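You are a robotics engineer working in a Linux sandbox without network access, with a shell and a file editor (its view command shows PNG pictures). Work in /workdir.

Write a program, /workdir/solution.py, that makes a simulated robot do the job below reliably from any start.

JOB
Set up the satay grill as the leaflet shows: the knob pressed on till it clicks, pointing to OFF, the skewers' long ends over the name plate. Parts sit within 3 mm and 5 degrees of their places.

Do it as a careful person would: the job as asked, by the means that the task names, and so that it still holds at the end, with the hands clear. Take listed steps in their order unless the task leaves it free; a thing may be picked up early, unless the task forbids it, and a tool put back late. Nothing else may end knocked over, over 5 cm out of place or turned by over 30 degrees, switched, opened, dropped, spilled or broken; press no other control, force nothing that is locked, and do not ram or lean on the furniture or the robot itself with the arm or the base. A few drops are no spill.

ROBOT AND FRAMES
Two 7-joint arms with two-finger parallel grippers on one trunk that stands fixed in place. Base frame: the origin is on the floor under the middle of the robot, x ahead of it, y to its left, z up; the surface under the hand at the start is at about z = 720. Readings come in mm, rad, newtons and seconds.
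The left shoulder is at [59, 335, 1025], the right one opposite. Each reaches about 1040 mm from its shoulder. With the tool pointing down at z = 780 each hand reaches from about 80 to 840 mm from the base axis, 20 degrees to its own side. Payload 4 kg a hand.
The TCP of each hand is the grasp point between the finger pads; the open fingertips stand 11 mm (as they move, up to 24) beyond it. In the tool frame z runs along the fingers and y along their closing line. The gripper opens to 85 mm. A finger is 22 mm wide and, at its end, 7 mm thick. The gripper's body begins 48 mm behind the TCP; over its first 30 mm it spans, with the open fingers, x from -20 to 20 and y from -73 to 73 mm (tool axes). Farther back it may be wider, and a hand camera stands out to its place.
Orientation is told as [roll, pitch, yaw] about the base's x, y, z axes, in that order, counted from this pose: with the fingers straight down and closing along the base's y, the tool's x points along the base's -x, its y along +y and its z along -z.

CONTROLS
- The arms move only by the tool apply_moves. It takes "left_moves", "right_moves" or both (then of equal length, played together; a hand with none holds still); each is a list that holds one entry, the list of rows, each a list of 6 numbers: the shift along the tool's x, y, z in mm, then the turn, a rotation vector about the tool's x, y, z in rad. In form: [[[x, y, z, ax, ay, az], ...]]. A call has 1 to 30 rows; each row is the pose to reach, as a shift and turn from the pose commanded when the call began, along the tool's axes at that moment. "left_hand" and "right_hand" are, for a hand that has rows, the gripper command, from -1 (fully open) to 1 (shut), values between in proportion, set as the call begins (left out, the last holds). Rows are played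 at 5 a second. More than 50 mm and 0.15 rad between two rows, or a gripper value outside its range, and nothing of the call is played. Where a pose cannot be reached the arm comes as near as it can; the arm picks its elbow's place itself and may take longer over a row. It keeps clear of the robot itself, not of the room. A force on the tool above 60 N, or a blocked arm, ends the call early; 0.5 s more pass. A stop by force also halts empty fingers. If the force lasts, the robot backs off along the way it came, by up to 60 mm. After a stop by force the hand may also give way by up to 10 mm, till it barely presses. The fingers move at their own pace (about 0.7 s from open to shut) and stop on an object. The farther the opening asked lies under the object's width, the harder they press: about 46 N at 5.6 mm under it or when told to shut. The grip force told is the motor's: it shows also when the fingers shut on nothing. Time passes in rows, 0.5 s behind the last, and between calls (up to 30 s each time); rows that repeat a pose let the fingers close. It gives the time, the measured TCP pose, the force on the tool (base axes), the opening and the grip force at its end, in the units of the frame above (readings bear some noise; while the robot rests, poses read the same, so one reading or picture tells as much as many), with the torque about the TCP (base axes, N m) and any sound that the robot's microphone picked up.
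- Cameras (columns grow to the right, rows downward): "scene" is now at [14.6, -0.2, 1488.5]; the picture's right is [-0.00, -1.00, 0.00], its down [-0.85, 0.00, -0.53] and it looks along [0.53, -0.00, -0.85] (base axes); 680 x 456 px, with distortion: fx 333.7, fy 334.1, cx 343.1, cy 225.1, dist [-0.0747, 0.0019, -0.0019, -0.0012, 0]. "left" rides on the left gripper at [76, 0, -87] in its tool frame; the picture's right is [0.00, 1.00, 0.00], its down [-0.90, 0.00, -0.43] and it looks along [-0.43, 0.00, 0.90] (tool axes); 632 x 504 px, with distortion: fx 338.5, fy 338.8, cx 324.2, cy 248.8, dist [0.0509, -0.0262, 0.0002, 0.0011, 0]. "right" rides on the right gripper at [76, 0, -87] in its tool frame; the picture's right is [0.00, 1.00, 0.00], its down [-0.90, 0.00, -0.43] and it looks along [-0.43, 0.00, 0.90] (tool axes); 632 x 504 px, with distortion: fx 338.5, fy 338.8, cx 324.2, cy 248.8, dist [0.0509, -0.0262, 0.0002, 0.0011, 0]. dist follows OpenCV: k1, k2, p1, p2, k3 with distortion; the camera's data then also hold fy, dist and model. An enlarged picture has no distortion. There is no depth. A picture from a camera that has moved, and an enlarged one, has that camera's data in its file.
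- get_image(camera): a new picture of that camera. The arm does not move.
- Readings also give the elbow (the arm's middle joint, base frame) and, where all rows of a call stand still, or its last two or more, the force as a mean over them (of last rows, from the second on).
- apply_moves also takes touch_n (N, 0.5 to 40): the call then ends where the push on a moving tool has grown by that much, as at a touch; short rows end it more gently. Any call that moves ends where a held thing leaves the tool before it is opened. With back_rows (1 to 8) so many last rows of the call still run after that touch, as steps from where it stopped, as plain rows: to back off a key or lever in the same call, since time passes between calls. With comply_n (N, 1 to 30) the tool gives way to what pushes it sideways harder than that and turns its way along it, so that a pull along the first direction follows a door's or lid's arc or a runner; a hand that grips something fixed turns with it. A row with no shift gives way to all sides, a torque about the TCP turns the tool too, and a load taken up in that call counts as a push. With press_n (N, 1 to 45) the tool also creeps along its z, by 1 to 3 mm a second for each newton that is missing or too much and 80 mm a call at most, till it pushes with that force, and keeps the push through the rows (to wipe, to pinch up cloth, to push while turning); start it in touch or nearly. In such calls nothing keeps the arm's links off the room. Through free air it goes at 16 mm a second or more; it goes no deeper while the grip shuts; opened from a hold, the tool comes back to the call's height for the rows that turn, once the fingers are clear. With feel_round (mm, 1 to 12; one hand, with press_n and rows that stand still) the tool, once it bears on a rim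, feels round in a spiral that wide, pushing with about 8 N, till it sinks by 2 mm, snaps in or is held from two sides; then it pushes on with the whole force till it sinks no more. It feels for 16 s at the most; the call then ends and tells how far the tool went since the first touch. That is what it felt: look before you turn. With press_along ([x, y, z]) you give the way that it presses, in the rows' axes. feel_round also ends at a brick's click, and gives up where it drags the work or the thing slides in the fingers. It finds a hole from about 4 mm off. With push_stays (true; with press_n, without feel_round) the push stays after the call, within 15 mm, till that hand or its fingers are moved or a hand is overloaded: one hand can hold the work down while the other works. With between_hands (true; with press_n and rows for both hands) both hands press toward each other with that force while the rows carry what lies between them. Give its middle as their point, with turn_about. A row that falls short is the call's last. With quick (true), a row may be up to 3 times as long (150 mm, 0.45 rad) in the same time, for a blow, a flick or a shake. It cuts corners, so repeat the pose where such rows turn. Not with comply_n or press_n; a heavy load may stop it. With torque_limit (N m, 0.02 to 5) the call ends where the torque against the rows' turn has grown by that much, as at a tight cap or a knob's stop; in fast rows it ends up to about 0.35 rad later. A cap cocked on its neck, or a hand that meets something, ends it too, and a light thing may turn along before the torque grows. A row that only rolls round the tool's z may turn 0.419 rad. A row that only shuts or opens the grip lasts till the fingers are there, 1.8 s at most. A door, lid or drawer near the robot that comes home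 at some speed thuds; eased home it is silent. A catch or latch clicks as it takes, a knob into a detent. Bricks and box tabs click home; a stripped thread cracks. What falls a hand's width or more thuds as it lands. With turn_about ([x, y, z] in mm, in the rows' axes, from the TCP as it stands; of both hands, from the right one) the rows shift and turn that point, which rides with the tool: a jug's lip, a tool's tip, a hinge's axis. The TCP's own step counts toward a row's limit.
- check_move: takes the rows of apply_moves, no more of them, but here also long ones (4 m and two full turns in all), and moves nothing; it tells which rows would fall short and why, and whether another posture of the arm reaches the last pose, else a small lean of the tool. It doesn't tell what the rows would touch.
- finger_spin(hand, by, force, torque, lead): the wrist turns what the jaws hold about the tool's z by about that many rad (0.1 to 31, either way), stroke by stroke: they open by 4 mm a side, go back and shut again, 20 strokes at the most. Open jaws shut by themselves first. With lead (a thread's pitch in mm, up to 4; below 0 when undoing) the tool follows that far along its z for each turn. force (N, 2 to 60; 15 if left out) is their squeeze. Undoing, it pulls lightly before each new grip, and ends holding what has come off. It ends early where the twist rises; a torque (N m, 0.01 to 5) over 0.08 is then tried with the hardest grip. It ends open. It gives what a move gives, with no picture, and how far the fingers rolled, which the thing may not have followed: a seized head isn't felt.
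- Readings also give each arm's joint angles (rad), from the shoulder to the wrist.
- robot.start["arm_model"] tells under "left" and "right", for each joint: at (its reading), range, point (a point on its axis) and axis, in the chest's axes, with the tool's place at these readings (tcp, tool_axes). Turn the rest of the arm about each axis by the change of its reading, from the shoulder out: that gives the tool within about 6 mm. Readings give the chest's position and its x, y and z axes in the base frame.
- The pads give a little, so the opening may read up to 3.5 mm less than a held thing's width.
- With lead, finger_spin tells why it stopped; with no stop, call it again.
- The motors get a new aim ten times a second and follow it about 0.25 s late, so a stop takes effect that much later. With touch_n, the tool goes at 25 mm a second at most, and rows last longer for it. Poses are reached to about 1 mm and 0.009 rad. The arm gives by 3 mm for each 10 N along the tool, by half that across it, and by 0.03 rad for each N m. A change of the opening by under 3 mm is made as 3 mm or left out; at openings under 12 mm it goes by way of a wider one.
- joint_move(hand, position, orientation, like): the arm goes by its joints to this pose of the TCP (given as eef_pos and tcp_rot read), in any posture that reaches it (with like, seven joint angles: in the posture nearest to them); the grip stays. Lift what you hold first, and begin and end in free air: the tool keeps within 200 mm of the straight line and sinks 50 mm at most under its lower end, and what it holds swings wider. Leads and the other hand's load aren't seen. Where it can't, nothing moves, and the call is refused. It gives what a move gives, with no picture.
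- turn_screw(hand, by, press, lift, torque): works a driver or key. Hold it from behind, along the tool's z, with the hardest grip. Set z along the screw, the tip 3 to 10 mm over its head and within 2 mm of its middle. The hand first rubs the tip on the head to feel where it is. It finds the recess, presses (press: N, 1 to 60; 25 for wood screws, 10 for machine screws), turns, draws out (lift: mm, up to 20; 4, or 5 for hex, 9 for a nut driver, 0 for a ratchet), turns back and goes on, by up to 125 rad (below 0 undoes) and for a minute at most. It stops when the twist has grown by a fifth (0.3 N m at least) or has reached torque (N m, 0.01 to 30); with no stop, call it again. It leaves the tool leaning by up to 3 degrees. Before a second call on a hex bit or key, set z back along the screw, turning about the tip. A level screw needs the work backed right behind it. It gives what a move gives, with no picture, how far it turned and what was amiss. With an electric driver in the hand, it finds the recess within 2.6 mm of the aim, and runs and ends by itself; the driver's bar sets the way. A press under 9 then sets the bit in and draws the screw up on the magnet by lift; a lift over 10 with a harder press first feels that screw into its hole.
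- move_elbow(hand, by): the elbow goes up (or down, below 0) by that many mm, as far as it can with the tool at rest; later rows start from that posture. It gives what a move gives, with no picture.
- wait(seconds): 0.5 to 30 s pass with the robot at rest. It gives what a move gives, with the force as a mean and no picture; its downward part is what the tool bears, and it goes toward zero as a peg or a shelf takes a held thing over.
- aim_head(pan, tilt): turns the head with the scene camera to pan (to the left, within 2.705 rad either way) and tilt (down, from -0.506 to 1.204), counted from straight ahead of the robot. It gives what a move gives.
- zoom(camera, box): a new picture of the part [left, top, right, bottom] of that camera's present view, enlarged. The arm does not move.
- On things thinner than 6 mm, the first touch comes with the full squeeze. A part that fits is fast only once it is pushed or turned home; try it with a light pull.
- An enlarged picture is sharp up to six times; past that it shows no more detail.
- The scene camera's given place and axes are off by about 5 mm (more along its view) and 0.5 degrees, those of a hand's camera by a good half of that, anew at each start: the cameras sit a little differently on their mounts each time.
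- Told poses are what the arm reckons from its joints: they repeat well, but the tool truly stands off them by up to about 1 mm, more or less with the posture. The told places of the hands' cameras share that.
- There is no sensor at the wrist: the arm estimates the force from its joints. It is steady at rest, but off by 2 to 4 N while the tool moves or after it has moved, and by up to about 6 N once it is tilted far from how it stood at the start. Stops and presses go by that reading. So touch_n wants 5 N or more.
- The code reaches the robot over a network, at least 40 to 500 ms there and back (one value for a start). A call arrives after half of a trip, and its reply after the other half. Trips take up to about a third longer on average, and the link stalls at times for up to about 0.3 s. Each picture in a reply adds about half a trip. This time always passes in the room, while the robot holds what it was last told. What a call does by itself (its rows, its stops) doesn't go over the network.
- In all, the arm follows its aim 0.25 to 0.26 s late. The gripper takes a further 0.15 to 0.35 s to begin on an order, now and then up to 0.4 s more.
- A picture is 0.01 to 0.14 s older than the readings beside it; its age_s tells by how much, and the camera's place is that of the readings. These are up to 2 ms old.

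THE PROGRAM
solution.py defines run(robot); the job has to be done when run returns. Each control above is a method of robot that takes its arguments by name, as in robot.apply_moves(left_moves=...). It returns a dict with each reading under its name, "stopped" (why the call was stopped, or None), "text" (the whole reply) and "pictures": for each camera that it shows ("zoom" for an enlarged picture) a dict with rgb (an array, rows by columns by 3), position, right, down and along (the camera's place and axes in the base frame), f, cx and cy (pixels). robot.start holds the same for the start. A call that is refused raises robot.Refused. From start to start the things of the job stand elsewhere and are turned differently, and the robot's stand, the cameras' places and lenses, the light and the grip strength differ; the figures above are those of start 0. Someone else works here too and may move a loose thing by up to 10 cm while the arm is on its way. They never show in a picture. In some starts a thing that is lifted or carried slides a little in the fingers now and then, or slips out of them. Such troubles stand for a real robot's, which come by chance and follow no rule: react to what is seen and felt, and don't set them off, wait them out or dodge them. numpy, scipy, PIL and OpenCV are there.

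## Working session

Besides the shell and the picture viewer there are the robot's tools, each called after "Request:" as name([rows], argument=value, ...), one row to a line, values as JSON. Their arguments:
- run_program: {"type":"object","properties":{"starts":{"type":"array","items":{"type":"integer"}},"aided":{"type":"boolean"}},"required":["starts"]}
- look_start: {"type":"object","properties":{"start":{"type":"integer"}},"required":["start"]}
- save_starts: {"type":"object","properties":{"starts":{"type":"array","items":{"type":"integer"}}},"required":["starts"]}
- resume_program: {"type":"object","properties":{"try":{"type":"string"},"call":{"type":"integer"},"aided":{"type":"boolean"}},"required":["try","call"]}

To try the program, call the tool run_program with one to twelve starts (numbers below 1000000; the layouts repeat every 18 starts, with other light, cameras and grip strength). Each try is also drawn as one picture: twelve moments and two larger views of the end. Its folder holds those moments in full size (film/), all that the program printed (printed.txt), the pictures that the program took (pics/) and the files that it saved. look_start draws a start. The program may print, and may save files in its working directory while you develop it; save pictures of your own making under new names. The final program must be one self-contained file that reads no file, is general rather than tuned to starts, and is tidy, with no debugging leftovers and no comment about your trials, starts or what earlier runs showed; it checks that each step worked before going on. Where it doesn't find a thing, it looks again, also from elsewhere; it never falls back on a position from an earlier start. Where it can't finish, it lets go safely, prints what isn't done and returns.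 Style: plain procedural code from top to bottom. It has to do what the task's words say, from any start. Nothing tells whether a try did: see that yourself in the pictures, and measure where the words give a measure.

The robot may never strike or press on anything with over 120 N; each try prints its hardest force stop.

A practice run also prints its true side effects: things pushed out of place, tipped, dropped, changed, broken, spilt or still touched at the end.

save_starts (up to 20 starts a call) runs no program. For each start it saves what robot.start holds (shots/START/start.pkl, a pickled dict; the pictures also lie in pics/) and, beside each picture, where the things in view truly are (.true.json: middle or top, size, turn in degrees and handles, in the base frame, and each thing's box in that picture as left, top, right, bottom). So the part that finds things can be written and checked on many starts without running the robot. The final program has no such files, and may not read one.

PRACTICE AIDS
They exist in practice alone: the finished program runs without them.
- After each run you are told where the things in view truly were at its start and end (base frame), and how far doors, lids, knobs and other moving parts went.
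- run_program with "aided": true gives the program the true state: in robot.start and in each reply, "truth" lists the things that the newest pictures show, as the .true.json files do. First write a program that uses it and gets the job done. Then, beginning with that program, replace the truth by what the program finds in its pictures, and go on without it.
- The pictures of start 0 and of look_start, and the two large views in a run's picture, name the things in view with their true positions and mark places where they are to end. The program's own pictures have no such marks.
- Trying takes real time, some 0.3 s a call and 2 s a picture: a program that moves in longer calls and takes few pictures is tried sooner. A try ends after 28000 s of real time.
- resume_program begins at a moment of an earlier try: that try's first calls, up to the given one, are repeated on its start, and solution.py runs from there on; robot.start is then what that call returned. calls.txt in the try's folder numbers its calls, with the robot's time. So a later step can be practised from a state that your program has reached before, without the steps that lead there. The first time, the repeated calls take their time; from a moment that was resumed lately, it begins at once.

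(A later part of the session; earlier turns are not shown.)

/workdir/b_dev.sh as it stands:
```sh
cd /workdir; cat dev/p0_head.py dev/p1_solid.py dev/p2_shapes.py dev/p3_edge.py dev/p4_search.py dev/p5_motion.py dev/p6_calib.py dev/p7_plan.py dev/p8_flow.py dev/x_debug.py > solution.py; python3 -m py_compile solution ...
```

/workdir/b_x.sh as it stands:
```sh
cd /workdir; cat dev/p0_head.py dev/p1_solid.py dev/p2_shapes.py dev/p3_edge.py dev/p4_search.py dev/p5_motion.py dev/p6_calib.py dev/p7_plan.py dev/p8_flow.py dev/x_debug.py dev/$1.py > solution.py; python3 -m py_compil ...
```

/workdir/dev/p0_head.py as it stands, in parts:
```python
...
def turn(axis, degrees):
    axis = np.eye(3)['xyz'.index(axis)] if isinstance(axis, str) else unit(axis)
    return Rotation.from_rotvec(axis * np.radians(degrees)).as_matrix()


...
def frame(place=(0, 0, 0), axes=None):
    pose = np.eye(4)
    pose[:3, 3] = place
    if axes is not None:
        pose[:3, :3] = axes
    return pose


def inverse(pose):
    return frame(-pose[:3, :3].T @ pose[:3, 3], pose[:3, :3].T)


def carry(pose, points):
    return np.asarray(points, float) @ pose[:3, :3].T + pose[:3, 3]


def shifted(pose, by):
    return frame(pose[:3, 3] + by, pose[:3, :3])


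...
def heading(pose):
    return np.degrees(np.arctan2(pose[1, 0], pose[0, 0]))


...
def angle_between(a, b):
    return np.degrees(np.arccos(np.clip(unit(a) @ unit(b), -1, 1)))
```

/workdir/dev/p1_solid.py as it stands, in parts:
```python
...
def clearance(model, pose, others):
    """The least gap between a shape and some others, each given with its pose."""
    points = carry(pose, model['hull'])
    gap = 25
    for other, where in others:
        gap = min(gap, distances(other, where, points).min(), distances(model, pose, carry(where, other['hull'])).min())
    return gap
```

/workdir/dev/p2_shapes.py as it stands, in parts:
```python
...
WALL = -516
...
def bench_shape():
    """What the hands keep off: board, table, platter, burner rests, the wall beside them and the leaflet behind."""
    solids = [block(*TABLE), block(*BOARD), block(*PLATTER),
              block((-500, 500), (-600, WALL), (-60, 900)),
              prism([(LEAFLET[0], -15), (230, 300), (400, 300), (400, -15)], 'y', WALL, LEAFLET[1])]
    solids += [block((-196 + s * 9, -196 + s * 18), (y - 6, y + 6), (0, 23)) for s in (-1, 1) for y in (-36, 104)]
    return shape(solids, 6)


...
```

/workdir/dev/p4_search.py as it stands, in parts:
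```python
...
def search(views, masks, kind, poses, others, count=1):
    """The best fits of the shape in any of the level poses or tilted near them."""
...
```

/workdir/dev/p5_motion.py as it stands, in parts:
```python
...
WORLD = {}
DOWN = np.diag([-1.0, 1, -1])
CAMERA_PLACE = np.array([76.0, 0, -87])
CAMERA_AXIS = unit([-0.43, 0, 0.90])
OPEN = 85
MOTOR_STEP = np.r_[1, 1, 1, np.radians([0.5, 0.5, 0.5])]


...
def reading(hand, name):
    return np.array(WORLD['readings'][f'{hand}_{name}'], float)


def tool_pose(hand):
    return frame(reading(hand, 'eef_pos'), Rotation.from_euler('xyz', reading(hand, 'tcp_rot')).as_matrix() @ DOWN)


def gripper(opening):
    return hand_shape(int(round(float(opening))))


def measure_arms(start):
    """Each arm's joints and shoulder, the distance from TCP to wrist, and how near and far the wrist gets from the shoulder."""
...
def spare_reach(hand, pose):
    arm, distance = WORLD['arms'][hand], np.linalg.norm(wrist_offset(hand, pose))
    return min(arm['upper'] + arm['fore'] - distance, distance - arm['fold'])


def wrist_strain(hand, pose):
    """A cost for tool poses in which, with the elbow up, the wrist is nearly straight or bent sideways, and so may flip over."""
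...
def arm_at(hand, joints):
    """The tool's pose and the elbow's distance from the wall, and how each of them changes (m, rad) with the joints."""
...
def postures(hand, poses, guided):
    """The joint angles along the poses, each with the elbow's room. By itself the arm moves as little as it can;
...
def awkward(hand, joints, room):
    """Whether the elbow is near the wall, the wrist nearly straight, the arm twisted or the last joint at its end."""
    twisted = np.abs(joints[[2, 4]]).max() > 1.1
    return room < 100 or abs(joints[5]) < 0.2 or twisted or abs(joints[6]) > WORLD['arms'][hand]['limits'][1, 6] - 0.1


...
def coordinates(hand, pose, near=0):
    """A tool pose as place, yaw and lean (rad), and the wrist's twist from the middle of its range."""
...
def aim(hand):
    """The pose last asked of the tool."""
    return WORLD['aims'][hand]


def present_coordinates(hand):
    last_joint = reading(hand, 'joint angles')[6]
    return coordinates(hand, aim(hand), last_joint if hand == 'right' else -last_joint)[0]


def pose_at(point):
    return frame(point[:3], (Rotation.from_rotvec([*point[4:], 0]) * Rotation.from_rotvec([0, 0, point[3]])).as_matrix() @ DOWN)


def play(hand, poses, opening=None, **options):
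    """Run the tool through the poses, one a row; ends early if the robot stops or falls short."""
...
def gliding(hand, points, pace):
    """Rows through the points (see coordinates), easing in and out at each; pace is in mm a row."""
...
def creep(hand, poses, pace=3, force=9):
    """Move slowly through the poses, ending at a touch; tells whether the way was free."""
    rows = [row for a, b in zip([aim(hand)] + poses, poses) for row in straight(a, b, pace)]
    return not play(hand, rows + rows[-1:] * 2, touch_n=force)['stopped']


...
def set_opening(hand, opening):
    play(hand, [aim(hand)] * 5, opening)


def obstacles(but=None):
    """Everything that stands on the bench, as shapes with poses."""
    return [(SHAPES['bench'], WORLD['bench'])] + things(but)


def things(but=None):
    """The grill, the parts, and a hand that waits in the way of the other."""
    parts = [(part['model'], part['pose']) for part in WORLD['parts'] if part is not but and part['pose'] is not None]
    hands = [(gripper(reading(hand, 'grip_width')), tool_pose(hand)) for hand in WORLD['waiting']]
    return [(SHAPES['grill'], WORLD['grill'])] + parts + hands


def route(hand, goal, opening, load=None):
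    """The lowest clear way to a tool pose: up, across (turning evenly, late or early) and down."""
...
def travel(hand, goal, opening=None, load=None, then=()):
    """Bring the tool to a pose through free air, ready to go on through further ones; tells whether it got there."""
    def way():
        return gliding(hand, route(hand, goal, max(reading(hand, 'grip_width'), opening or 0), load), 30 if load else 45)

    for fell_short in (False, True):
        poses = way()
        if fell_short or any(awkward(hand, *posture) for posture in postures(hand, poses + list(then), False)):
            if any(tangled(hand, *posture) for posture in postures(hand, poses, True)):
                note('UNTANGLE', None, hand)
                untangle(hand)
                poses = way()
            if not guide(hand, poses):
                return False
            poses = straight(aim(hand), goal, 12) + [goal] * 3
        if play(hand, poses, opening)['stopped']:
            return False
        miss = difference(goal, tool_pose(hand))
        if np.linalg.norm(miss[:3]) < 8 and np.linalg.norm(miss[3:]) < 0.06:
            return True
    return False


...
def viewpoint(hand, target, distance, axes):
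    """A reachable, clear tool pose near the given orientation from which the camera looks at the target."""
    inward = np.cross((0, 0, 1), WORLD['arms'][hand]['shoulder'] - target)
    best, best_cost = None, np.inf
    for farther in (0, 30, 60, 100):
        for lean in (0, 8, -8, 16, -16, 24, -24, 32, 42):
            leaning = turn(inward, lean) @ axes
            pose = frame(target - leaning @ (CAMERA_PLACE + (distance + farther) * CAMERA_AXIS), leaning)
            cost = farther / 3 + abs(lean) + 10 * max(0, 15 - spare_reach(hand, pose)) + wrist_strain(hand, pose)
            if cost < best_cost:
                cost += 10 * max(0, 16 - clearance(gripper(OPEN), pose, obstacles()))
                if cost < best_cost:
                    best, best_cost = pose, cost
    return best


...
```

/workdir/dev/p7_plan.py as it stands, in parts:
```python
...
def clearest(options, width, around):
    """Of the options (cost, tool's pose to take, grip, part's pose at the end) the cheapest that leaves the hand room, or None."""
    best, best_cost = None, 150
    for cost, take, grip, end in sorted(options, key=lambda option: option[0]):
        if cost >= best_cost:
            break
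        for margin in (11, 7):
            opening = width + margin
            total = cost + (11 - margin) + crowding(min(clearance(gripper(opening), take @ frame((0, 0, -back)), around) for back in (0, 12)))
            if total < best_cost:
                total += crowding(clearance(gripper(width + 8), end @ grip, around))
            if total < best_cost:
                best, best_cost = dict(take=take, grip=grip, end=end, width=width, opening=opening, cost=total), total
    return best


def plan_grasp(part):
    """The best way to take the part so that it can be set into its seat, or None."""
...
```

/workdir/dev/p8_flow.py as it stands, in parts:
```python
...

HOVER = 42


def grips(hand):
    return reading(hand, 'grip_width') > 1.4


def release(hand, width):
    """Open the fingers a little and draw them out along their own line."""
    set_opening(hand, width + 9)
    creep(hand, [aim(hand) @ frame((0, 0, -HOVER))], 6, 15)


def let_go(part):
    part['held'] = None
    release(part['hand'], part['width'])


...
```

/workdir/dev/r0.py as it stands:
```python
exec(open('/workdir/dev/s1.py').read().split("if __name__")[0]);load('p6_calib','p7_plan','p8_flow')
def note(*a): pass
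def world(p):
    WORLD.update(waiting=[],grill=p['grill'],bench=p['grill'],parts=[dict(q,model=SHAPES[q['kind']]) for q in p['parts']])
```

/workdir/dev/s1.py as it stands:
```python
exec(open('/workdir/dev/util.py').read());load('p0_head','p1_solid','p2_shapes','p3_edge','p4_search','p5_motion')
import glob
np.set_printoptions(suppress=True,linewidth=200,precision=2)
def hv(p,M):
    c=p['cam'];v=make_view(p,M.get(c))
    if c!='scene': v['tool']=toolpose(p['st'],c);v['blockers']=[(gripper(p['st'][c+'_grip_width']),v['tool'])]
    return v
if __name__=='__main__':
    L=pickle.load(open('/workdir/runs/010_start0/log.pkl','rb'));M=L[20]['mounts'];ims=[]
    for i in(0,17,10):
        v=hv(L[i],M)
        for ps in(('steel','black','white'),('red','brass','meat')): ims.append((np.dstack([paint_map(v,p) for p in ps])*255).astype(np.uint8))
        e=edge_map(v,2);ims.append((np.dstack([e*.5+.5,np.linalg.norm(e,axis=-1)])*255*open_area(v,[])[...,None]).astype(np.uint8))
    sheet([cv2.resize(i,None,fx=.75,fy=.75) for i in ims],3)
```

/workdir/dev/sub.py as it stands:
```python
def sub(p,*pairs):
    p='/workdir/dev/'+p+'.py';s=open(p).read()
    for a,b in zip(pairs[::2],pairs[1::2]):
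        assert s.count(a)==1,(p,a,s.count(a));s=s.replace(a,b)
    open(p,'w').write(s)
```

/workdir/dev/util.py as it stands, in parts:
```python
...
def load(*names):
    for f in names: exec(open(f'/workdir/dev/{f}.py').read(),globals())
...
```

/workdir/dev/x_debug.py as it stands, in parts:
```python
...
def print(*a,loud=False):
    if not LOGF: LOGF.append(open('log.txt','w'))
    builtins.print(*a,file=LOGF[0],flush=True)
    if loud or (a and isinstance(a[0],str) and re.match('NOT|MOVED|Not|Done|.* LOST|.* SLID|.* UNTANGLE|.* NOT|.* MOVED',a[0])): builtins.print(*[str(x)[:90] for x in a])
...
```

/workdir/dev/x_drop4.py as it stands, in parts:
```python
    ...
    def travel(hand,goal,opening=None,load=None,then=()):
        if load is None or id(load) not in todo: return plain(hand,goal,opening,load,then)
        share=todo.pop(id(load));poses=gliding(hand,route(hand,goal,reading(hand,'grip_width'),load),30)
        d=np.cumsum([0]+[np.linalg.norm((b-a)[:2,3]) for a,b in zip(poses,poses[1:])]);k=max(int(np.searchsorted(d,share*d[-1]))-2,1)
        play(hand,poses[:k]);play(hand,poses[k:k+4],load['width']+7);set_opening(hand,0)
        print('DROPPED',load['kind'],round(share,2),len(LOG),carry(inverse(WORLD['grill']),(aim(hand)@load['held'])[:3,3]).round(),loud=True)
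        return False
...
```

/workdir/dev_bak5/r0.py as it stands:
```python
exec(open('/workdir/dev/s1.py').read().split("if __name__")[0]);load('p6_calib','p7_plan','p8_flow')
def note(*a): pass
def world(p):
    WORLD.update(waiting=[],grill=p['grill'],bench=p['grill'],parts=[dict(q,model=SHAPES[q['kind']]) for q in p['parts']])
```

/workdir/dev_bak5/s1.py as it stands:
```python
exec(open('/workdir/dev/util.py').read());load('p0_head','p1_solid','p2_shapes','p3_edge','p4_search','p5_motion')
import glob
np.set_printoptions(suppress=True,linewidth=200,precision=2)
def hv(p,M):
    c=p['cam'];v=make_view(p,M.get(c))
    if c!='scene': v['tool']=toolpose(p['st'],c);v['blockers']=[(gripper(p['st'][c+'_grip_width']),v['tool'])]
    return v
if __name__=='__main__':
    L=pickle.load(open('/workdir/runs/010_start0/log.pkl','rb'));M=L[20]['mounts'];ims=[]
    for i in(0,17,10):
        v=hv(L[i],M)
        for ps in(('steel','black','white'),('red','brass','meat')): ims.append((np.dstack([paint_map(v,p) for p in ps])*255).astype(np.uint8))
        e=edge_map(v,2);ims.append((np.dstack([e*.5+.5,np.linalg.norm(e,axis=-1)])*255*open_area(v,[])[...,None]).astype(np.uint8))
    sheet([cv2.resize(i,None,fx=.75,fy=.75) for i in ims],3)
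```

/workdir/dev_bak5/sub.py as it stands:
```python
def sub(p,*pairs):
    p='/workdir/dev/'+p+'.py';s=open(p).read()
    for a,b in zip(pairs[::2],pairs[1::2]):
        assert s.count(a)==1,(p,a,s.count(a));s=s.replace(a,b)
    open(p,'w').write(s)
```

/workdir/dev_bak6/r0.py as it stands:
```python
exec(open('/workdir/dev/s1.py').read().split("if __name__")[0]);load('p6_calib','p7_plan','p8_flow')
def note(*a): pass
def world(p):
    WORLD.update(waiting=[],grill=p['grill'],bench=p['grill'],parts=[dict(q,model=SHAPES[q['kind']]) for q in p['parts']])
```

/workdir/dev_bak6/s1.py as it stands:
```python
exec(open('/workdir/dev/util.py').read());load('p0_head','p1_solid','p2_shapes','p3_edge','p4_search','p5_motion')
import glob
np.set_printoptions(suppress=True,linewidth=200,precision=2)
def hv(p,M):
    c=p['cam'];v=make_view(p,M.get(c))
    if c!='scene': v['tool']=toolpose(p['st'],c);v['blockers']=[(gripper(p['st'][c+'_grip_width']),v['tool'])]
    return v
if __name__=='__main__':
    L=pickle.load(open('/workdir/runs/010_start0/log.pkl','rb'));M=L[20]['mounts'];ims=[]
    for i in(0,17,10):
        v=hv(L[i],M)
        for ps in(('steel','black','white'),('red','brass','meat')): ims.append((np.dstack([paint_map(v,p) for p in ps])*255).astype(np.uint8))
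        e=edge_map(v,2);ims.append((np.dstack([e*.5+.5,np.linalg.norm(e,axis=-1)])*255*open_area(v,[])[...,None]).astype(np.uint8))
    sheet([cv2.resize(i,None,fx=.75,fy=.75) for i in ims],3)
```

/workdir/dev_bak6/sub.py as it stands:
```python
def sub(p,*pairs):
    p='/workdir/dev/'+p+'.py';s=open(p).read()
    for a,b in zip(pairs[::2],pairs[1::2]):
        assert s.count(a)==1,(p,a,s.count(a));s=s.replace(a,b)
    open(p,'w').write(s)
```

```bash
cd /workdir; sed -n 279,291p runs/026_start122/log.txt | cut -c1-420 | sed "s/'stops so far: 1, the hardest at 70 N'//; s/elb.*q \[[^]]*\]//"; echo; for d in runs/02[0-6]_*; do [ -f $d/log.txt ] && grep -A3 "heard: snap" $d/log.txt | grep "touch_n': 15" | grep -c stopped; done | tr '\n' ' '
```

```text
knob grill #58 [ 0.24 -0.12  0.06] [-0.   -0.   -0.05] [   0.57 1306.73]
   [540.0] right n=4 {'touch_n': 12} pos [476.0, -176.5, 869.3] rot [0.001, 0.0, 3.139] F [-0.3, 0.2, -0.2] w 12.1 45.6  []
   [542.1] right n=8 {'touch_n': 9} pos [476.1, -176.6, 855.3] rot [0.001, -0.002, 3.139] F [-0.2, -1.2, 3.1] w 12.1 46.2  []
knob down #58 [0.32 0.19 0.71] [-0.07 -0.13  0.1 ]
   [544.7] right n=10 {'press_n': 20, 'press_along': [0.004207292143682747, 0.0003020949683885186, 0.9999911036761517]} pos [476.1, -176.7, 855.1] rot [0.001, 0.0, 3.139] F [-4.5, -3.1, 20.2] w 12.1 45.4  []
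   [547.2] right n=10 {'press_n': 32, 'press_along': [0.004207292143682747, 0.0003020949683885186, 0.9999911036761517]} pos [475.6, -176.8, 854.3] rot [0.001, 0.0, 3.139] F [-7.5, -4.6, 30.2] w 12.1 45.7  ['heard: snap', ]
   [549.6] right n=5 {'right_hand': 0.51} pos [475.6, -176.8, 854.3] rot [0.0, 0.0, 3.139] F [0.6, -0.9, -0.2] w 20.9 0.0  []
   [550.7] right n=10 {'touch_n': 15} pos [476.3, -176.5, 852.4] rot [0.0, -0.002, 3.139] F [1.9, -0.6, 0.5] w 20.9 0.0  [, "stopped in row 3 (right hand): the force on the tool changed by as much as was asked; the commanded pose now lies on the row's line, as far along as the tool got"]
   [552.9] right n=8 {'right_hand': -1.0} pos [472.9, -177.0, 895.6] rot [-0.002, 0.0, 3.138] F [-0.3, -1.1, 0.0] w 85.1 0.1  []
knob found #59 0.52 [0.49 0.14 0.24] [-0.27  0.   -0.99] 
== knob located #59 [0.56 0.07 0.3 ] [-0.27  0.   -1.05] cpu 176.6
knob grill #59 [ 0.3   0.15 -0.15] [ 0.    0.   -0.04] [   0.67 1499.28]
   [558.9] right n=16 {'right_hand': -1.0} pos [330.3, -300.1, 1000.3] rot [-0.004, 0.002, -1.569] F [1.6, -1.0, 0.7] w 85.1 0.1  []

0 1 1 0 1 1 1 1 0 1 0 0 1 0 1 1 0 1 1 0 0 0 1 1 0 0 0 0 0 1 1 1 1 0 1 1 1 1 1 1 1 
```

```bash
cd /workdir; grep -n "#2[7-9]\|#3[0-2]" runs/026_start126/log.txt | cut -c1-160; awk '/tent hover #29/,/tent found #31/' runs/026_start126/log.txt | cut -c1-360 | sed "s/elb.*q \[[^]]*\]//" | head -30
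```

```text
119:tent found #27 0.48 [ 0.33  0.42 -0.26] [-0.28  0.04  0.04] 
121:tent found #28 0.53 [ 0.2  -0.07  0.35] [ 0.02 -0.1  -0.03] 
122:== tent located #28 [ 349.29 -182.65  -57.41] [  7.52  -8.99 166.9 ] cpu 86.8
123:tent plan #28 (np.float64(11.4), '[ 399.24 -273.68  778.42] [   3.4     6.33 -102.44]', 17)
126:tent hover #29 [-0.05  0.1   0.01] [-0.02 -0.01  0.  ] 0.51 0.96 
132:tent held #30 [-0.72 -0.34 -0.54] [-0.03  2.37 -0.03] [0.42 0.4  0.44] 
137:tent found #31 0.5 [-1.7  15.77 -5.74] [-11.53   1.93   3.74] 
139:tent found #32 0.5 [-0.36 -0.05 -0.44] [ 0.13  0.15 -0.02] 
140:== tent located #32 [-345.66  200.93  -63.69] [-9.53 -0.28 -8.61] cpu 93.7
141:tent plan #32 (np.float64(12.9), '[ 378.87 -266.14  772.15] [  1.94  -0.54 -98.78]', 17)
tent hover #29 [-0.05  0.1   0.01] [-0.02 -0.01  0.  ] 0.51 0.96 
   [265.4] right n=6 {'touch_n': 12} pos [399.8, -277.0, 803.1] rot [-0.047, 0.096, -1.789] F [-0.8, -1.2, -1.8] w 17.1 0.1  
   [266.8] right n=3 {'touch_n': 12} pos [399.9, -275.8, 802.4] rot [-0.038, 0.1, -1.787] F [-0.8, -1.9, -1.4] w 17.1 0.0  
   [269.3] right n=9 {'touch_n': 9} pos [399.9, -273.7, 778.7] rot [-0.038, 0.1, -1.787] F [0.2, -0.6, 1.6] w 17.1 0.1  
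   [271.5] right n=5 {'right_hand': 1.0} pos [400.7, -273.3, 780.3] rot [-0.03, 0.096, -1.786] F [-0.7, 0.1, 3.3] w 6.3 32.0  
   [274.4] right n=11 {'touch_n': 12} pos [399.7, -273.6, 820.8] rot [-0.037, 0.099, -1.787] F [-0.9, -0.7, -4.2] w 5.9 31.9  
tent held #30 [-0.72 -0.34 -0.54] [-0.03  2.37 -0.03] [0.42 0.4  0.44] 
   [277.7] right n=26 {} pos [399.8, -271.4, 909.6] rot [-0.037, 0.099, -1.787] F [-1.7, -1.5, -2.4] w 0.0 24.7  ['stopped in row 6 (right hand): the held thing left the tool; the commanded pose is now the measured one']
   [279.8] right n=5 {'right_hand': 0.65} pos [399.8, -271.3, 909.6] rot [-0.038, 0.099, -1.787] F [-1.6, -1.9, -2.3] w 14.7 0.1  
   [282.6] right n=10 {'touch_n': 15} pos [400.5, -276.1, 951.4] rot [-0.038, 0.099, -1.787] F [0.0, -2.1, -3.0] w 14.7 0.1  
   [284.9] right n=7 {'right_hand': -1.0} pos [402.7, -268.1, 834.9] rot [-0.04, 0.061, -1.789] F [0.3, 0.1, -1.3] w 85.0 0.1  
tent found #31 0.5 [-1.7  15.77 -5.74] [-11.53   1.93   3.74] 
```

```bash
cd /workdir; for d in runs/026_start12[0-9] runs/020_start6[3-6]; do echo $d; grep -B1 -A3 "heard: snap" $d/log.txt | cut -c1-420 | sed "s/'stops so far: 1, the hardest at 70 N'//; s/elb.*q \[[^]]*\]//; s/'press_along': [^]]*]//; s/rot \[[^]]*\]//; s/(right hand).*//" | cut -c1-150; done 2>/dev/null | head -70
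```

```text
runs/026_start120
   [587.8] right n=10 {'press_n': 32, } pos [575.6, -176.5, 855.7]  F [-11.0, -3.8, 30.9] w 11.9 40.7  
   [590.4] right n=10 {'press_n': 45, } pos [575.2, -177.0, 854.5]  F [-15.6, -5.0, 45.7] w 11.9 40.8  ['heard: snap']
   [593.3] right n=5 {'right_hand': 0.51} pos [575.2, -177.0, 854.6]  F [0.7, -0.1, 0.9] w 20.9 0.1  
   [594.5] right n=10 {'touch_n': 15} pos [575.7, -176.7, 853.2]  F [-0.3, 0.1, 0.4] w 20.9 0.1  ["stopped in row 2 
   [596.8] right n=8 {'right_hand': -1.0} pos [572.6, -176.7, 895.6]  F [0.9, -1.3, 0.0] w 85.3 0.1  
runs/026_start121
   [542.7] right n=10 {'press_n': 32, } pos [626.8, -177.5, 856.2]  F [-8.8, -1.1, 31.8] w 12.1 45.4  
   [545.5] right n=10 {'press_n': 45, } pos [626.4, -177.5, 855.3]  F [-15.0, -1.5, 44.4] w 12.1 45.7  ['heard: snap']
   [548.4] right n=5 {'right_hand': 0.51} pos [626.4, -177.5, 855.3]  F [0.5, 2.0, 0.4] w 20.7 0.0  
   [549.6] right n=10 {'touch_n': 15} pos [627.1, -177.8, 852.5]  F [0.7, 0.8, 1.8] w 20.7 0.1  ["stopped in row 2 
   [552.0] right n=8 {'right_hand': -1.0} pos [621.5, -177.8, 896.0]  F [0.7, 1.5, -0.2] w 84.8 0.1  
runs/026_start122
   [544.7] right n=10 {'press_n': 20, } pos [476.1, -176.7, 855.1]  F [-4.5, -3.1, 20.2] w 12.1 45.4  []
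   [547.2] right n=10 {'press_n': 32, } pos [475.6, -176.8, 854.3]  F [-7.5, -4.6, 30.2] w 12.1 45.7  ['heard: snap', ]
   [549.6] right n=5 {'right_hand': 0.51} pos [475.6, -176.8, 854.3]  F [0.6, -0.9, -0.2] w 20.9 0.0  []
   [550.7] right n=10 {'touch_n': 15} pos [476.3, -176.5, 852.4]  F [1.9, -0.6, 0.5] w 20.9 0.0  [, "stopped in row 3 
   [552.9] right n=8 {'right_hand': -1.0} pos [472.9, -177.0, 895.6]  F [-0.3, -1.1, 0.0] w 85.1 0.1  []
runs/026_start123
knob down #55 [-0.19  0.27  0.73] [ 0.08 -0.11 -0.03]
   [500.2] right n=10 {'press_n': 20, } pos [474.0, -177.6, 855.4]  F [-4.0, -2.2, 19.9] w 12.0 29.1  ['heard: snap']
   [502.6] right n=5 {'right_hand': 0.51} pos [474.0, -177.6, 855.5]  F [-0.3, -0.4, 2.1] w 20.8 0.1  
   [505.3] right n=10 {'touch_n': 15} pos [473.7, -176.8, 889.2]  F [2.0, -2.1, -1.2] w 20.8 0.1  
   [506.9] right n=5 {'right_hand': -1.0} pos [471.7, -177.7, 895.7]  F [1.0, -0.1, 0.4] w 85.2 0.1  
runs/026_start124
   [536.7] right n=10 {'press_n': 20, } pos [524.3, -176.5, 855.5]  F [-6.5, -2.0, 20.1] w 12.1 28.8  
   [539.5] right n=10 {'press_n': 32, } pos [524.0, -176.6, 854.4]  F [-11.0, -3.7, 33.2] w 12.1 28.7  ['heard: snap']
   [542.5] right n=5 {'right_hand': 0.51} pos [524.0, -176.7, 854.4]  F [-0.9, 0.2, 0.0] w 20.8 0.1  
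   [543.8] right n=10 {'touch_n': 15} pos [524.0, -176.6, 852.1]  F [-0.8, -0.1, 0.5] w 20.8 0.0  ["stopped in row 3 
   [546.2] right n=8 {'right_hand': -1.0} pos [521.4, -176.5, 895.4]  F [-0.6, 0.3, -0.3] w 85.2 0.0  
runs/026_start125
   [526.6] right n=10 {'press_n': 20, } pos [626.1, -177.3, 854.9]  F [-5.6, -4.3, 19.5] w 12.0 51.4  
   [529.2] right n=10 {'press_n': 32, } pos [625.7, -177.7, 853.8]  F [-9.6, -5.5, 30.8] w 12.0 51.7  ['heard: snap']
   [532.0] right n=5 {'right_hand': 0.51} pos [625.7, -177.7, 853.9]  F [1.4, -1.1, -0.4] w 20.7 0.0  
   [533.1] right n=10 {'touch_n': 15} pos [626.2, -177.6, 852.4]  F [-0.6, -1.6, -0.1] w 20.7 0.2  ["stopped in row 2 
   [535.3] right n=8 {'right_hand': -1.0} pos [622.2, -177.8, 895.5]  F [0.4, -2.3, 0.0] w 85.2 0.1  
runs/026_start126
   [649.5] right n=10 {'press_n': 20, } pos [524.8, -177.0, 854.8]  F [-6.2, -2.9, 19.9] w 11.9 32.4  
   [652.3] right n=10 {'press_n': 32, } pos [524.7, -177.2, 853.7]  F [-10.3, -4.9, 33.4] w 11.9 33.0  ['heard: snap']
   [655.2] right n=5 {'right_hand': 0.51} pos [524.7, -177.3, 853.7]  F [-0.7, -0.8, 0.8] w 20.6 0.2  
   [656.4] right n=10 {'touch_n': 15} pos [525.3, -176.8, 852.3]  F [0.2, -1.4, 1.4] w 20.6 0.1  ["stopped in row 3 
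   [658.9] right n=8 {'right_hand': -1.0} pos [522.7, -177.1, 895.9]  F [0.9, -1.1, -2.0] w 85.0 0.1  
runs/026_start127
   [562.3] right n=10 {'press_n': 32, } pos [625.6, -277.0, 854.6]  F [-15.0, -3.7, 32.5] w 12.1 64.0  
   [565.0] right n=10 {'press_n': 45, } pos [625.3, -276.9, 853.7]  F [-19.5, -4.4, 44.9] w 12.1 64.1  ['heard: snap']
   [568.0] right n=5 {'right_hand': 0.51} pos [625.2, -276.9, 853.7]  F [-2.5, -2.0, 0.4] w 20.3 0.0  
   [569.2] right n=10 {'touch_n': 15} pos [625.9, -276.8, 852.5]  F [-2.8, -2.5, 2.4] w 20.3 0.1  ["stopped in row 2 
   [571.6] right n=8 {'right_hand': -1.0} pos [621.1, -276.8, 895.9]  F [-2.3, -0.7, 0.9] w 85.1 0.0  
runs/026_start128
   [581.7] right n=10 {'press_n': 20, } pos [575.9, -277.2, 854.9]  F [-5.8, 0.2, 18.7] w 12.2 32.8  
   [584.7] right n=10 {'press_n': 32, } pos [575.3, -277.2, 854.0]  F [-10.0, -1.2, 32.3] w 12.2 32.8  ['heard: snap']
   [587.8] right n=5 {'right_hand': 0.51} pos [575.2, -277.2, 854.0]  F [0.2, 0.2, 0.3] w 20.8 0.1  
   [589.2] right n=10 {'touch_n': 15} pos [575.8, -277.2, 852.3]  F [-1.2, 1.1, -1.2] w 20.8 0.2  ["stopped in row 3 
   [591.7] right n=8 {'right_hand': -1.0} pos [571.6, -277.7, 896.2]  F [0.3, 0.0, -1.9] w 85.1 0.0  
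runs/026_start129
   [510.9] right n=10 {'press_n': 20, } pos [525.2, -176.4, 855.0]  F [-4.5, -4.0, 20.6] w 12.0 37.7  
   [513.5] right n=10 {'press_n': 32, } pos [525.0, -176.9, 854.2]  F [-7.9, -4.4, 32.5] w 12.0 37.7  ['heard: snap']
   [516.3] right n=5 {'right_hand': 0.51} pos [524.9, -176.9, 854.2]  F [-0.4, -0.1, 1.0] w 20.8 0.1  
   [517.4] right n=10 {'touch_n': 15} pos [525.5, -176.8, 852.5]  F [-1.2, 0.9, 1.5] w 20.8 0.1  ["stopped in row 3 
   [519.6] right n=8 {'right_hand': -1.0} pos [521.8, -176.4, 895.5]  F [0.6, -1.5, 0.7] w 85.2 0.0  
runs/020_start63
   [521.0] right n=10 {'press_n': 20, } pos [475.0, -227.3, 855.5]  F [-5.0, 2.0, 19.0] w 12.2 46.6  
   [523.6] right n=10 {'press_n': 32, } pos [474.7, -227.4, 854.5]  F [-7.3, 1.4, 32.5] w 12.2 46.7  ['heard: snap']
   [526.5] right n=5 {'right_hand': 0.51} pos [474.8, -227.4, 854.4]  F [-0.7, 0.6, 1.6] w 20.9 0.1  
   [529.2] right n=10 {'touch_n': 15} pos [475.7, -228.1, 882.7]  F [0.2, 0.7, -0.1] w 20.9 0.1  
   [530.9] right n=5 {'right_hand': -1.0} pos [472.1, -228.4, 896.1]  F [0.9, 0.9, -0.9] w 85.1 0.1  
runs/020_start64
   [601.0] right n=10 {'press_n': 32, } pos [575.2, -277.8, 854.6]  F [-9.8, 0.3, 32.4] w 12.0 54.7  
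   [603.9] right n=10 {'press_n': 45, } pos [575.0, -277.7, 853.5]  F [-14.1, -0.9, 45.4] w 12.0 54.2  ['heard: snap']
   [607.2] right n=5 {'right_hand': 0.51} pos [574.9, -277.7, 853.6]  F [-0.5, -0.9, 1.2] w 20.7 0.1  
```

```bash
cd /workdir; grep -h -A3 "press_n': 45" runs/*/log.txt | cut -c1-420 | sed "s/elb.*q \[[^]]*\]//; s/'press_along': [^]]*]//; s/rot \[[^]]*\]//; s/(right hand).*//" | awk '/press_n.: 45/{p=($0 !~ /snap/)} p' | cut -c1-170 | head -30; echo; grep -h "press_n" runs/*/log.txt | grep snap | grep -o "press_n': [0-9]*" | sort | uniq -c
```

```text
     11 press_n': 20
     26 press_n': 32
     20 press_n': 45
```

```bash
cd /workdir; export OMP_NUM_THREADS=1 OPENBLAS_NUM_THREADS=1; cp -r dev dev_bak7; python3 - <<'E'
exec(open('dev/sub.py').read())
sub('p5_motion',
'''OPEN = 85
''','''OPEN = 85
HOVER = 42
''',
'''    """Bring the tool to a pose through free air, ready to go on through further ones; tells whether it got there."""
    def way():
        return gliding(hand, route(hand, goal, max(reading(hand, 'grip_width'), opening or 0), load), 30 if load else 45)

''','''    """Bring the tool to a pose through free air, ready to go on through further ones; tells whether it got there.
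    Fingers that have no room to open at the start do so at the end."""
    def way():
        return gliding(hand, route(hand, goal, max(reading(hand, 'grip_width'), opening or 0), load), 30 if load else 45)

    if (opening or 0) > reading(hand, 'grip_width') + 5 and clearance(gripper(opening), aim(hand), obstacles()) < 5:
        note('CRAMPED', None, hand)
        arrived = travel(hand, goal, then=then)
        if arrived:
            set_opening(hand, opening)
        return arrived
''',
'''    """A reachable, clear tool pose near the given orientation from which the camera looks at the target."""
''','''    """A reachable, clear tool pose near the given orientation from which the camera looks at the target, or beside it near the wall."""
''',
'''            cost = farther / 3 + abs(lean) + 10 * max(0, 15 - spare_reach(hand, pose)) + wrist_strain(hand, pose)
''','''            aside = max(0, WALL + 22 - carry(inverse(WORLD['bench']) @ pose, gripper(OPEN)['hull'])[:, 1].min())
            pose = shifted(pose, aside * WORLD['bench'][:3, 1])
            cost = (farther + aside) / 3 + abs(lean) + 10 * max(0, 15 - spare_reach(hand, pose)) + wrist_strain(hand, pose)
''')
sub('p7_plan','for back in (0, 12)))','for back in (0, 12, HOVER)))')
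sub('p8_flow','''HOVER = 42


def grips''','''def grips''',
'''def release(hand, width):
    """Open the fingers a little and draw them out along their own line."""
    set_opening(hand, width + 9)
    creep(hand, [aim(hand) @ frame((0, 0, -HOVER))], 6, 15)
''','''def release(hand, width, pressed=False):
    """Open the fingers a little and draw them out along their own line; after a press in one step, as the arm then aims deeper than it stands."""
    set_opening(hand, width + 9)
    out = aim(hand) @ frame((0, 0, -HOVER))
    if pressed:
        play(hand, [out] * 3)
    else:
        creep(hand, [out], 6, 15)
''',
"    release(part['hand'], part['width'])\n","    release(part['hand'], part['width'], part['fast'])\n")
E
cat > dev/w3.py <<'E'
exec(open('/workdir/dev/r0.py').read())
import pickle,glob,sys
np.set_printoptions(suppress=True,linewidth=200,precision=1)
start=pickle.load(open('/workdir/shots/14/start.pkl','rb'))
for d in sys.argv[1:]:
    L=pickle.load(open('/workdir/runs/'+d+'/log.pkl','rb'))
    p=L[16];world(p);WORLD.update(arms=measure_arms(start),readings=L[15]['st']);WORLD['aims']={h:tool_pose(h) for h in('left','right')}
    part=WORLD['parts'][0];plan=plan_grasp(part)
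    print(d,'liner',(inverse(WORLD['bench'])@part['pose'])[:3,3],round(plan['cost'],1),plan['take'][:3,3])
    for swing in(0,35,70):
        pose=plan['take'];axes=turn('z',-np.copysign(swing,coordinates('right',pose)[1]))@pose[:3,:3]
        tgt=carry(part['pose'],part['model']['box'].mean(0));v=viewpoint('right',tgt,part['distance'],axes)
        cam=carry(v,CAMERA_PLACE);off=angle_between(tgt-cam,v[:3,:3]@CAMERA_AXIS)
        way=route('right',v,OPEN);ps=gliding('right',way,45)
        print('  swing',swing,v[:3,3],'gap',round(clearance(gripper(OPEN),v,obstacles()),1),'off-centre',round(off,1),'route gap',round(min(clearance(gripper(OPEN),q,obstacles()) for q in ps),1),'awkward',any(awkward('right',*x) for x in postures('right',ps,False)))
E
python3 dev/w3.py 026_start122 022_start86 026_start130 020_start63 020_start65 026_start123
```

```text
Traceback (most recent call last):
  File "/workdir/dev/w3.py", line 9, in <module>
    print(d,'liner',(inverse(WORLD['bench'])@part['pose'])[:3,3],round(plan['cost'],1),plan['take'][:3,3])
                                                                       ~~~~^^^^^^^^
TypeError: 'NoneType' object is not subscriptable
```

```bash
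cd /workdir; export OMP_NUM_THREADS=1 OPENBLAS_NUM_THREADS=1; cat > dev/w3.py <<'E'
exec(open('/workdir/dev/r0.py').read())
import pickle,glob,sys
np.set_printoptions(suppress=True,linewidth=200,precision=1)
start=pickle.load(open('/workdir/shots/14/start.pkl','rb'))
for d in sys.argv[1:]:
  L=pickle.load(open('/workdir/runs/'+d+'/log.pkl','rb'))
  k=[i for i,p in enumerate(L) if 'liner hover' in p['tag']][0]
  for kk in (16,k):
    p=L[kk];world(p);WORLD.update(arms=measure_arms(start),readings=L[15]['st']);WORLD['aims']={h:tool_pose(h) for h in('left','right')}
    part=WORLD['parts'][0]
    HOVER=12;old=plan_grasp(part);HOVER=42;plan=plan_grasp(part)
    print(d,kk,'liner',(inverse(WORLD['bench'])@part['pose'])[:3,3],old and round(old['cost'],1),plan and round(plan['cost'],1),plan and plan['take'][:3,3])
    for swing in(0,35,70) if kk==16 else ():
        pose=plan['take'] if plan else pose_at(present_coordinates('right')*(1,1,1,1,0,0));axes=turn('z',-np.copysign(swing,coordinates('right',pose)[1]))@pose[:3,:3]
        tgt=carry(part['pose'],part['model']['box'].mean(0));v=viewpoint('right',tgt,part['distance'],axes)
        cam=carry(v,CAMERA_PLACE);off=angle_between(tgt-cam,v[:3,:3]@CAMERA_AXIS)
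        way=route('right',v,OPEN);ps=gliding('right',way,45)
        print('  swing',swing,v[:3,3],'gap',round(clearance(gripper(OPEN),v,obstacles()),1),'off-centre',round(off,1),'route gap',round(min(clearance(gripper(OPEN),q,obstacles()) for q in ps),1),'awkward',any(awkward('right',*x) for x in postures('right',ps,False)))
E
python3 dev/w3.py 026_start122 022_start86 026_start130 020_start63 020_start65 026_start123
```

```text
026_start122 16 liner [ -22.  -468.6    0.3] None None None
  swing 0 [ 519.2 -397.7  855.4] gap 22.0 off-centre 25.8 route gap 22.0 awkward False
  swing 35 [ 528.1 -408.2  855.4] gap 22.0 off-centre 20.8 route gap 22.0 awkward False
  swing 70 [ 531.4 -423.6  855.4] gap 22.0 off-centre 13.4 route gap 22.0 awkward False
026_start122 18 liner [ -22.5 -468.8   -1.3] 79.7 79.7 [ 538.3 -469.   770. ]
022_start86 16 liner [ -22.  -468.4    1.4] 55.5 55.5 [ 537.1 -468.9  772.6]
  swing 0 [ 559.6 -433.3  844.2] gap 22.0 off-centre 4.7 route gap 22.0 awkward False
  swing 35 [ 564.4 -413.9  844.2] gap 19.1 off-centre 18.6 route gap 19.1 awkward False
  swing 70 [ 549.9 -361.6  844.2] gap 22.0 off-centre 43.0 route gap 22.0 awkward False
022_start86 18 liner [ -21.  -467.9    0.8] 100.3 100.3 [ 538.5 -469.   771.7]
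026_start130 16 liner [ -66.3 -448.2    0.7] 9.2 9.2 [ 536.9 -448.7  766.4]
  swing 0 [ 535.7 -421.9  856.2] gap 22.0 off-centre 6.9 route gap 22.0 awkward False
  swing 35 [ 534.4 -417.3  856.2] gap 22.0 off-centre 11.2 route gap 22.0 awkward False
  swing 70 [ 526.9 -396.4  856.2] gap 22.0 off-centre 19.1 route gap 22.0 awkward False
026_start130 17 liner [ -66.4 -447.9    0.8] 8.4 8.4 [ 517.1 -452.   766.5]
020_start63 16 liner [ -44.8 -461.2    2. ] 15.3 15.3 [ 490.2 -511.4  769.7]
  swing 0 [ 512.7 -488.1  853.1] gap 22.0 off-centre 0.4 route gap 22.0 awkward False
  swing 35 [ 524.4 -485.7  853.1] gap 22.0 off-centre 5.9 route gap 22.0 awkward False
  swing 70 [ 523.4 -459.3  853.1] gap 22.0 off-centre 18.7 route gap 22.0 awkward False
020_start63 17 liner [ -44.3 -460.8    1.3] 15.3 15.3 [ 490.7 -511.1  769. ]
020_start65 16 liner [ -97.3 -442.     1.7] 2.5 2.5 [ 486.4 -446.3  767.4]
  swing 0 [ 505.  -422.2  857.2] gap 22.0 off-centre 7.0 route gap 22.0 awkward False
  swing 35 [ 500.1 -401.3  857.2] gap 22.0 off-centre 15.3 route gap 22.0 awkward False
  swing 70 [ 490.2 -401.3  857.2] gap 22.0 off-centre 16.6 route gap 22.0 awkward False
020_start65 17 liner [ -96.8 -442.5    1.6] 2.5 2.5 [ 486.9 -446.8  767.3]
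026_start123 16 liner [ -50.1 -419.5    1.1] 2.7 2.7 [ 483.7 -425.3  766.9]
  swing 0 [ 502.5 -424.8  856.6] gap 22.0 off-centre 0.1 route gap 22.0 awkward False
  swing 35 [ 499.2 -409.1  856.6] gap 22.0 off-centre 7.0 route gap 22.0 awkward False
  swing 70 [ 490.4 -399.1  856.6] gap 22.0 off-centre 11.2 route gap 22.0 awkward False
026_start123 17 liner [ -49.6 -419.5    1.8] 2.7 2.7 [ 484.4 -425.4  767.5]
```

```bash
cd /workdir; export OMP_NUM_THREADS=1 OPENBLAS_NUM_THREADS=1; grep -n "def liner_shape" -A10 dev/p2_shapes.py; cat > dev/w4.py <<'E'
exec(open('/workdir/dev/r0.py').read())
import pickle,glob,sys
np.set_printoptions(suppress=True,linewidth=200,precision=1)
start=pickle.load(open('/workdir/shots/14/start.pkl','rb'))
for d in sys.argv[1:]:
    L=pickle.load(open('/workdir/runs/'+d+'/log.pkl','rb'))
    p=L[16];world(p);WORLD.update(arms=measure_arms(start),readings=L[15]['st'])
    print(d,WORLD['bench'][:3,3],heading(WORLD['bench']))
    for i,l in enumerate(open('/workdir/runs/'+d+'/log.txt')):
        m=re.search(r"joint_move right (\[.*?\]) (\[.*?\]) like \[.*?\] \[(.*?)\]",l)
        if m and i<70:
            q=np.array(m.group(3).split(),float);pos=np.array(eval(m.group(2)));ask_=np.array(m.group(1)[1:-1].split(),float)
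            t=arm_at('right',q)[0];t[:3,3]=pos
            h=gripper(85)['hull'];pts=carry(inverse(WORLD['bench'])@t,h)
            print(i+1,pos,'miss',round(np.linalg.norm(pos-ask_),1),'gap',round(pts[:,1].min()-WALL,1),h[pts[:,1].argmin()],'fingers',round(pts[h[:,2]>-70,1].min()-WALL,1))
    for dy in(-5,-3,-1,0,2):
        world(L[18]);part=WORLD['parts'][0];part['pose']=shifted(part['pose'],(0,dy,0));pl=plan_grasp(part)
        print(dy,pl and (round(pl['cost'],1),pl['opening'],round(clearance(gripper(pl['opening']),pl['take'],obstacles(part)),1),round(clearance(gripper(pl['opening']),pl['take'],things(part)),1),np.degrees(Rotation.from_matrix((inverse(part['pose'])@pl['take'])[:3,:3]@DOWN).as_euler('xyz'))))
E
python3 dev/w4.py 026_start122 022_start86
```

```text
46:def liner_shape():
47-    solids = [loft([ring(rectangle((-98, 98), (-38, 38), 5.8), 'z', 0), ring(rectangle((-99.1, 99.1), (-39.1, 39.1), 5.8), 'z', 10.1)], hides=False),
48-              rounded_block((-39.4, 39.4), (-5.9, 5.9), (1.5, 17.8), 1, paint='steel'),
49-              block((-96, 96), (-36, 36), (0.2, 1.5), paint='steel', traced=False)]
50-    for s in (-1, 1):
51-        solids += [block((-94, 94), (s * 37, s * 37.8), (0.2, 9.5), traced=False),
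52-                   block((s * 97, s * 97.8), (-34, 34), (0.2, 9.5), traced=False)]
53-    return shape(solids, 2)
54-
55-
56-def burner_shape():
026_start122 [535.6  -4.8 735. ] -0.15793155577871892
50 [ 429.3 -372.1 1026.1] miss 0.7 gap 80.9 [ 94.  16. -80.] fingers 119.0
51 [ 450.1 -440.9 1025.4] miss 0.3 gap 4.5 [ 94.  16. -80.] fingers 47.7
52 [ 458.7 -463.2 1023.8] miss 3.6 gap -18.2 [ 94.  16. -80.] fingers 24.9
53 [ 467.8 -464.3  981. ] miss 13.6 gap -18.7 [ 94.  16. -80.] fingers 21.4
54 [ 476.1 -473.1  952.9] miss 45.2 gap -19.9 [ 94.  16. -80.] fingers 11.5
56 [ 481.6 -467.7  952.9] miss 0.1 gap -6.6 [  90.   48. -155.] fingers 2.9
57 [ 486.4 -463.5  952.6] miss 0.7 gap -0.7 [ 13.   75.1 -40.7] fingers -0.7
58 [ 487.7 -460.8  865.5] miss 0.8 gap -1.4 [ 13.   75.1 -40.7] fingers -1.4
59 [ 488.3 -460.6  859.3] miss 0.5 gap -1.3 [ 13.   75.1 -40.7] fingers -1.3
-5 None
-3 None
-1 (np.float64(111.2), 19, np.float64(-0.4), 25, array([ 25.4, -18.2,  -8.4]))
0 (np.float64(79.7), 19, np.float64(0.6), 25, array([ 25.4, -18.2,  -8.4]))
2 (np.float64(45.8), 23, np.float64(2.2), 25, array([ 25.4, -18.2,  -8.4]))
022_start86 [534.5  -5.2 735. ] -0.24532411848159938
52 [ 517.3 -449.4  851.6] miss 0.6 gap 8.8 [ 13.   75.1 -40.7] fingers 8.8
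53 [ 498.2 -456.5  852.1] miss 0.8 gap -0.7 [ 13.   75.1 -40.7] fingers -0.7
54 [ 478.6 -464.4  851.5] miss 0.5 gap -8.7 [ 13.   75.1 -40.7] fingers -8.7
55 [ 468.7 -467.4  851. ] miss 0.5 gap -10.8 [ 13.   75.1 -40.7] fingers -10.8
56 [ 468.7 -467.5  846.9] miss 0.4 gap -11.1 [ 13.   75.1 -40.7] fingers -11.1
62 [ 483.5 -466.3  847.5] miss 0.6 gap -11.6 [ 13.   75.1 -40.7] fingers -11.6
63 [ 502.6 -464.9  846.9] miss 0.3 gap -11.5 [ 13.   75.1 -40.7] fingers -11.5
64 [ 521.5 -463.5  846.9] miss 0.4 gap -9.7 [ 13.   75.1 -40.7] fingers -9.7
65 [ 540.7 -462.3  847.1] miss 0.4 gap -7.8 [ 13.   75.1 -40.7] fingers -7.8
66 [ 551.1 -461.2  811.1] miss 0.4 gap -7.0 [-13.   75.1 -40.7] fingers -7.0
-5 None
-3 None
-1 (np.float64(131.8), 19, np.float64(-1.1), 25, array([ 25.4, -18.2,  -8.4]))
0 (np.float64(100.3), 19, np.float64(-0.1), 25, array([ 25.4, -18.2,  -8.4]))
2 (np.float64(46.8), 23, np.float64(1.5), 25, array([ 25.4, -18.2,  -8.4]))
```

```bash
cd /workdir; export OMP_NUM_THREADS=1 OPENBLAS_NUM_THREADS=1; python3 - <<'E'
exec(open('dev/sub.py').read())
sub('p2_shapes','(-600, WALL), (-60, 900)','(-600, WALL - 6), (-60, 900)')
sub('p5_motion','WALL + 22 - carry','WALL + 14 - carry')
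E
python3 dev/w3.py 026_start122 022_start86 026_start130 020_start63; python3 dev/w4.py 026_start122 | tail -5; sh b_dev.sh
```

```text
026_start122 16 liner [ -22.  -468.6    0.3] 46.3 46.3 [ 539.5 -470.3  771.2]
  swing 0 [ 563.2 -438.5  843.1] gap 20.0 off-centre 4.6 route gap 20.0 awkward False
  swing 35 [ 565.2 -414.4  843.1] gap 20.0 off-centre 19.8 route gap 20.0 awkward False
  swing 70 [ 548.3 -364.2  843.1] gap 20.0 off-centre 43.4 route gap 20.0 awkward False
026_start122 18 liner [ -22.5 -468.8   -1.3] 31.9 31.9 [ 514.3 -472.1  768.8]
022_start86 16 liner [ -22.  -468.4    1.4] 30.7 30.7 [ 513.1 -471.9  771.5]
  swing 0 [ 541.3 -440.2  851.5] gap 20.0 off-centre 3.2 route gap 20.0 awkward False
  swing 35 [ 548.8 -435.9  851.5] gap 20.0 off-centre 10.2 route gap 20.0 awkward False
  swing 70 [ 542.6 -397.9  851.5] gap 20.0 off-centre 26.7 route gap 20.0 awkward False
022_start86 18 liner [ -21.  -467.9    0.8] 36.4 36.4 [ 514.5 -472.   770.9]
026_start130 16 liner [ -66.3 -448.2    0.7] 3.3 3.3 [ 517.2 -452.3  766.4]
  swing 0 [ 535.7 -429.9  856.2] gap 20.0 off-centre 4.9 route gap 20.0 awkward True
  swing 35 [ 534.4 -425.3  856.2] gap 20.0 off-centre 9.1 route gap 20.0 awkward False
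  swing 70 [ 526.9 -404.4  856.2] gap 20.0 off-centre 16.9 route gap 20.0 awkward False
026_start130 17 liner [ -66.4 -447.9    0.8] 3.3 3.3 [ 517.1 -452.   766.5]
020_start63 16 liner [ -44.8 -461.2    2. ] 9.1 9.1 [ 489.7 -514.5  768.9]
  swing 0 [ 510.3 -488.5  856.4] gap 20.0 off-centre 4.2 route gap 20.0 awkward False
  swing 35 [ 513.8 -477.5  856.4] gap 20.0 off-centre 10.9 route gap 20.0 awkward False
  swing 70 [ 508.5 -465.2  856.4] gap 20.0 off-centre 17.8 route gap 20.0 awkward False
020_start63 17 liner [ -44.3 -460.8    1.3] 9.1 9.1 [ 490.2 -514.1  768.3]
-5 (np.float64(50.8), 19, np.float64(1.6), 25, array([ 25.4, -18.2,  -8.4]))
-3 (np.float64(44.3), 23, np.float64(3.2), 25, array([ 25.4, -18.2,  -8.4]))
-1 (np.float64(37.9), 23, np.float64(2.6), 25, array([ 25.4, -18.2,  -8.4]))
0 (np.float64(31.9), 23, np.float64(1.7), 25, array([24.3, -9.1, -4.1]))
2 (np.float64(28.9), 23, np.float64(3.7), 25, array([24.3, -9.1, -4.1]))
```

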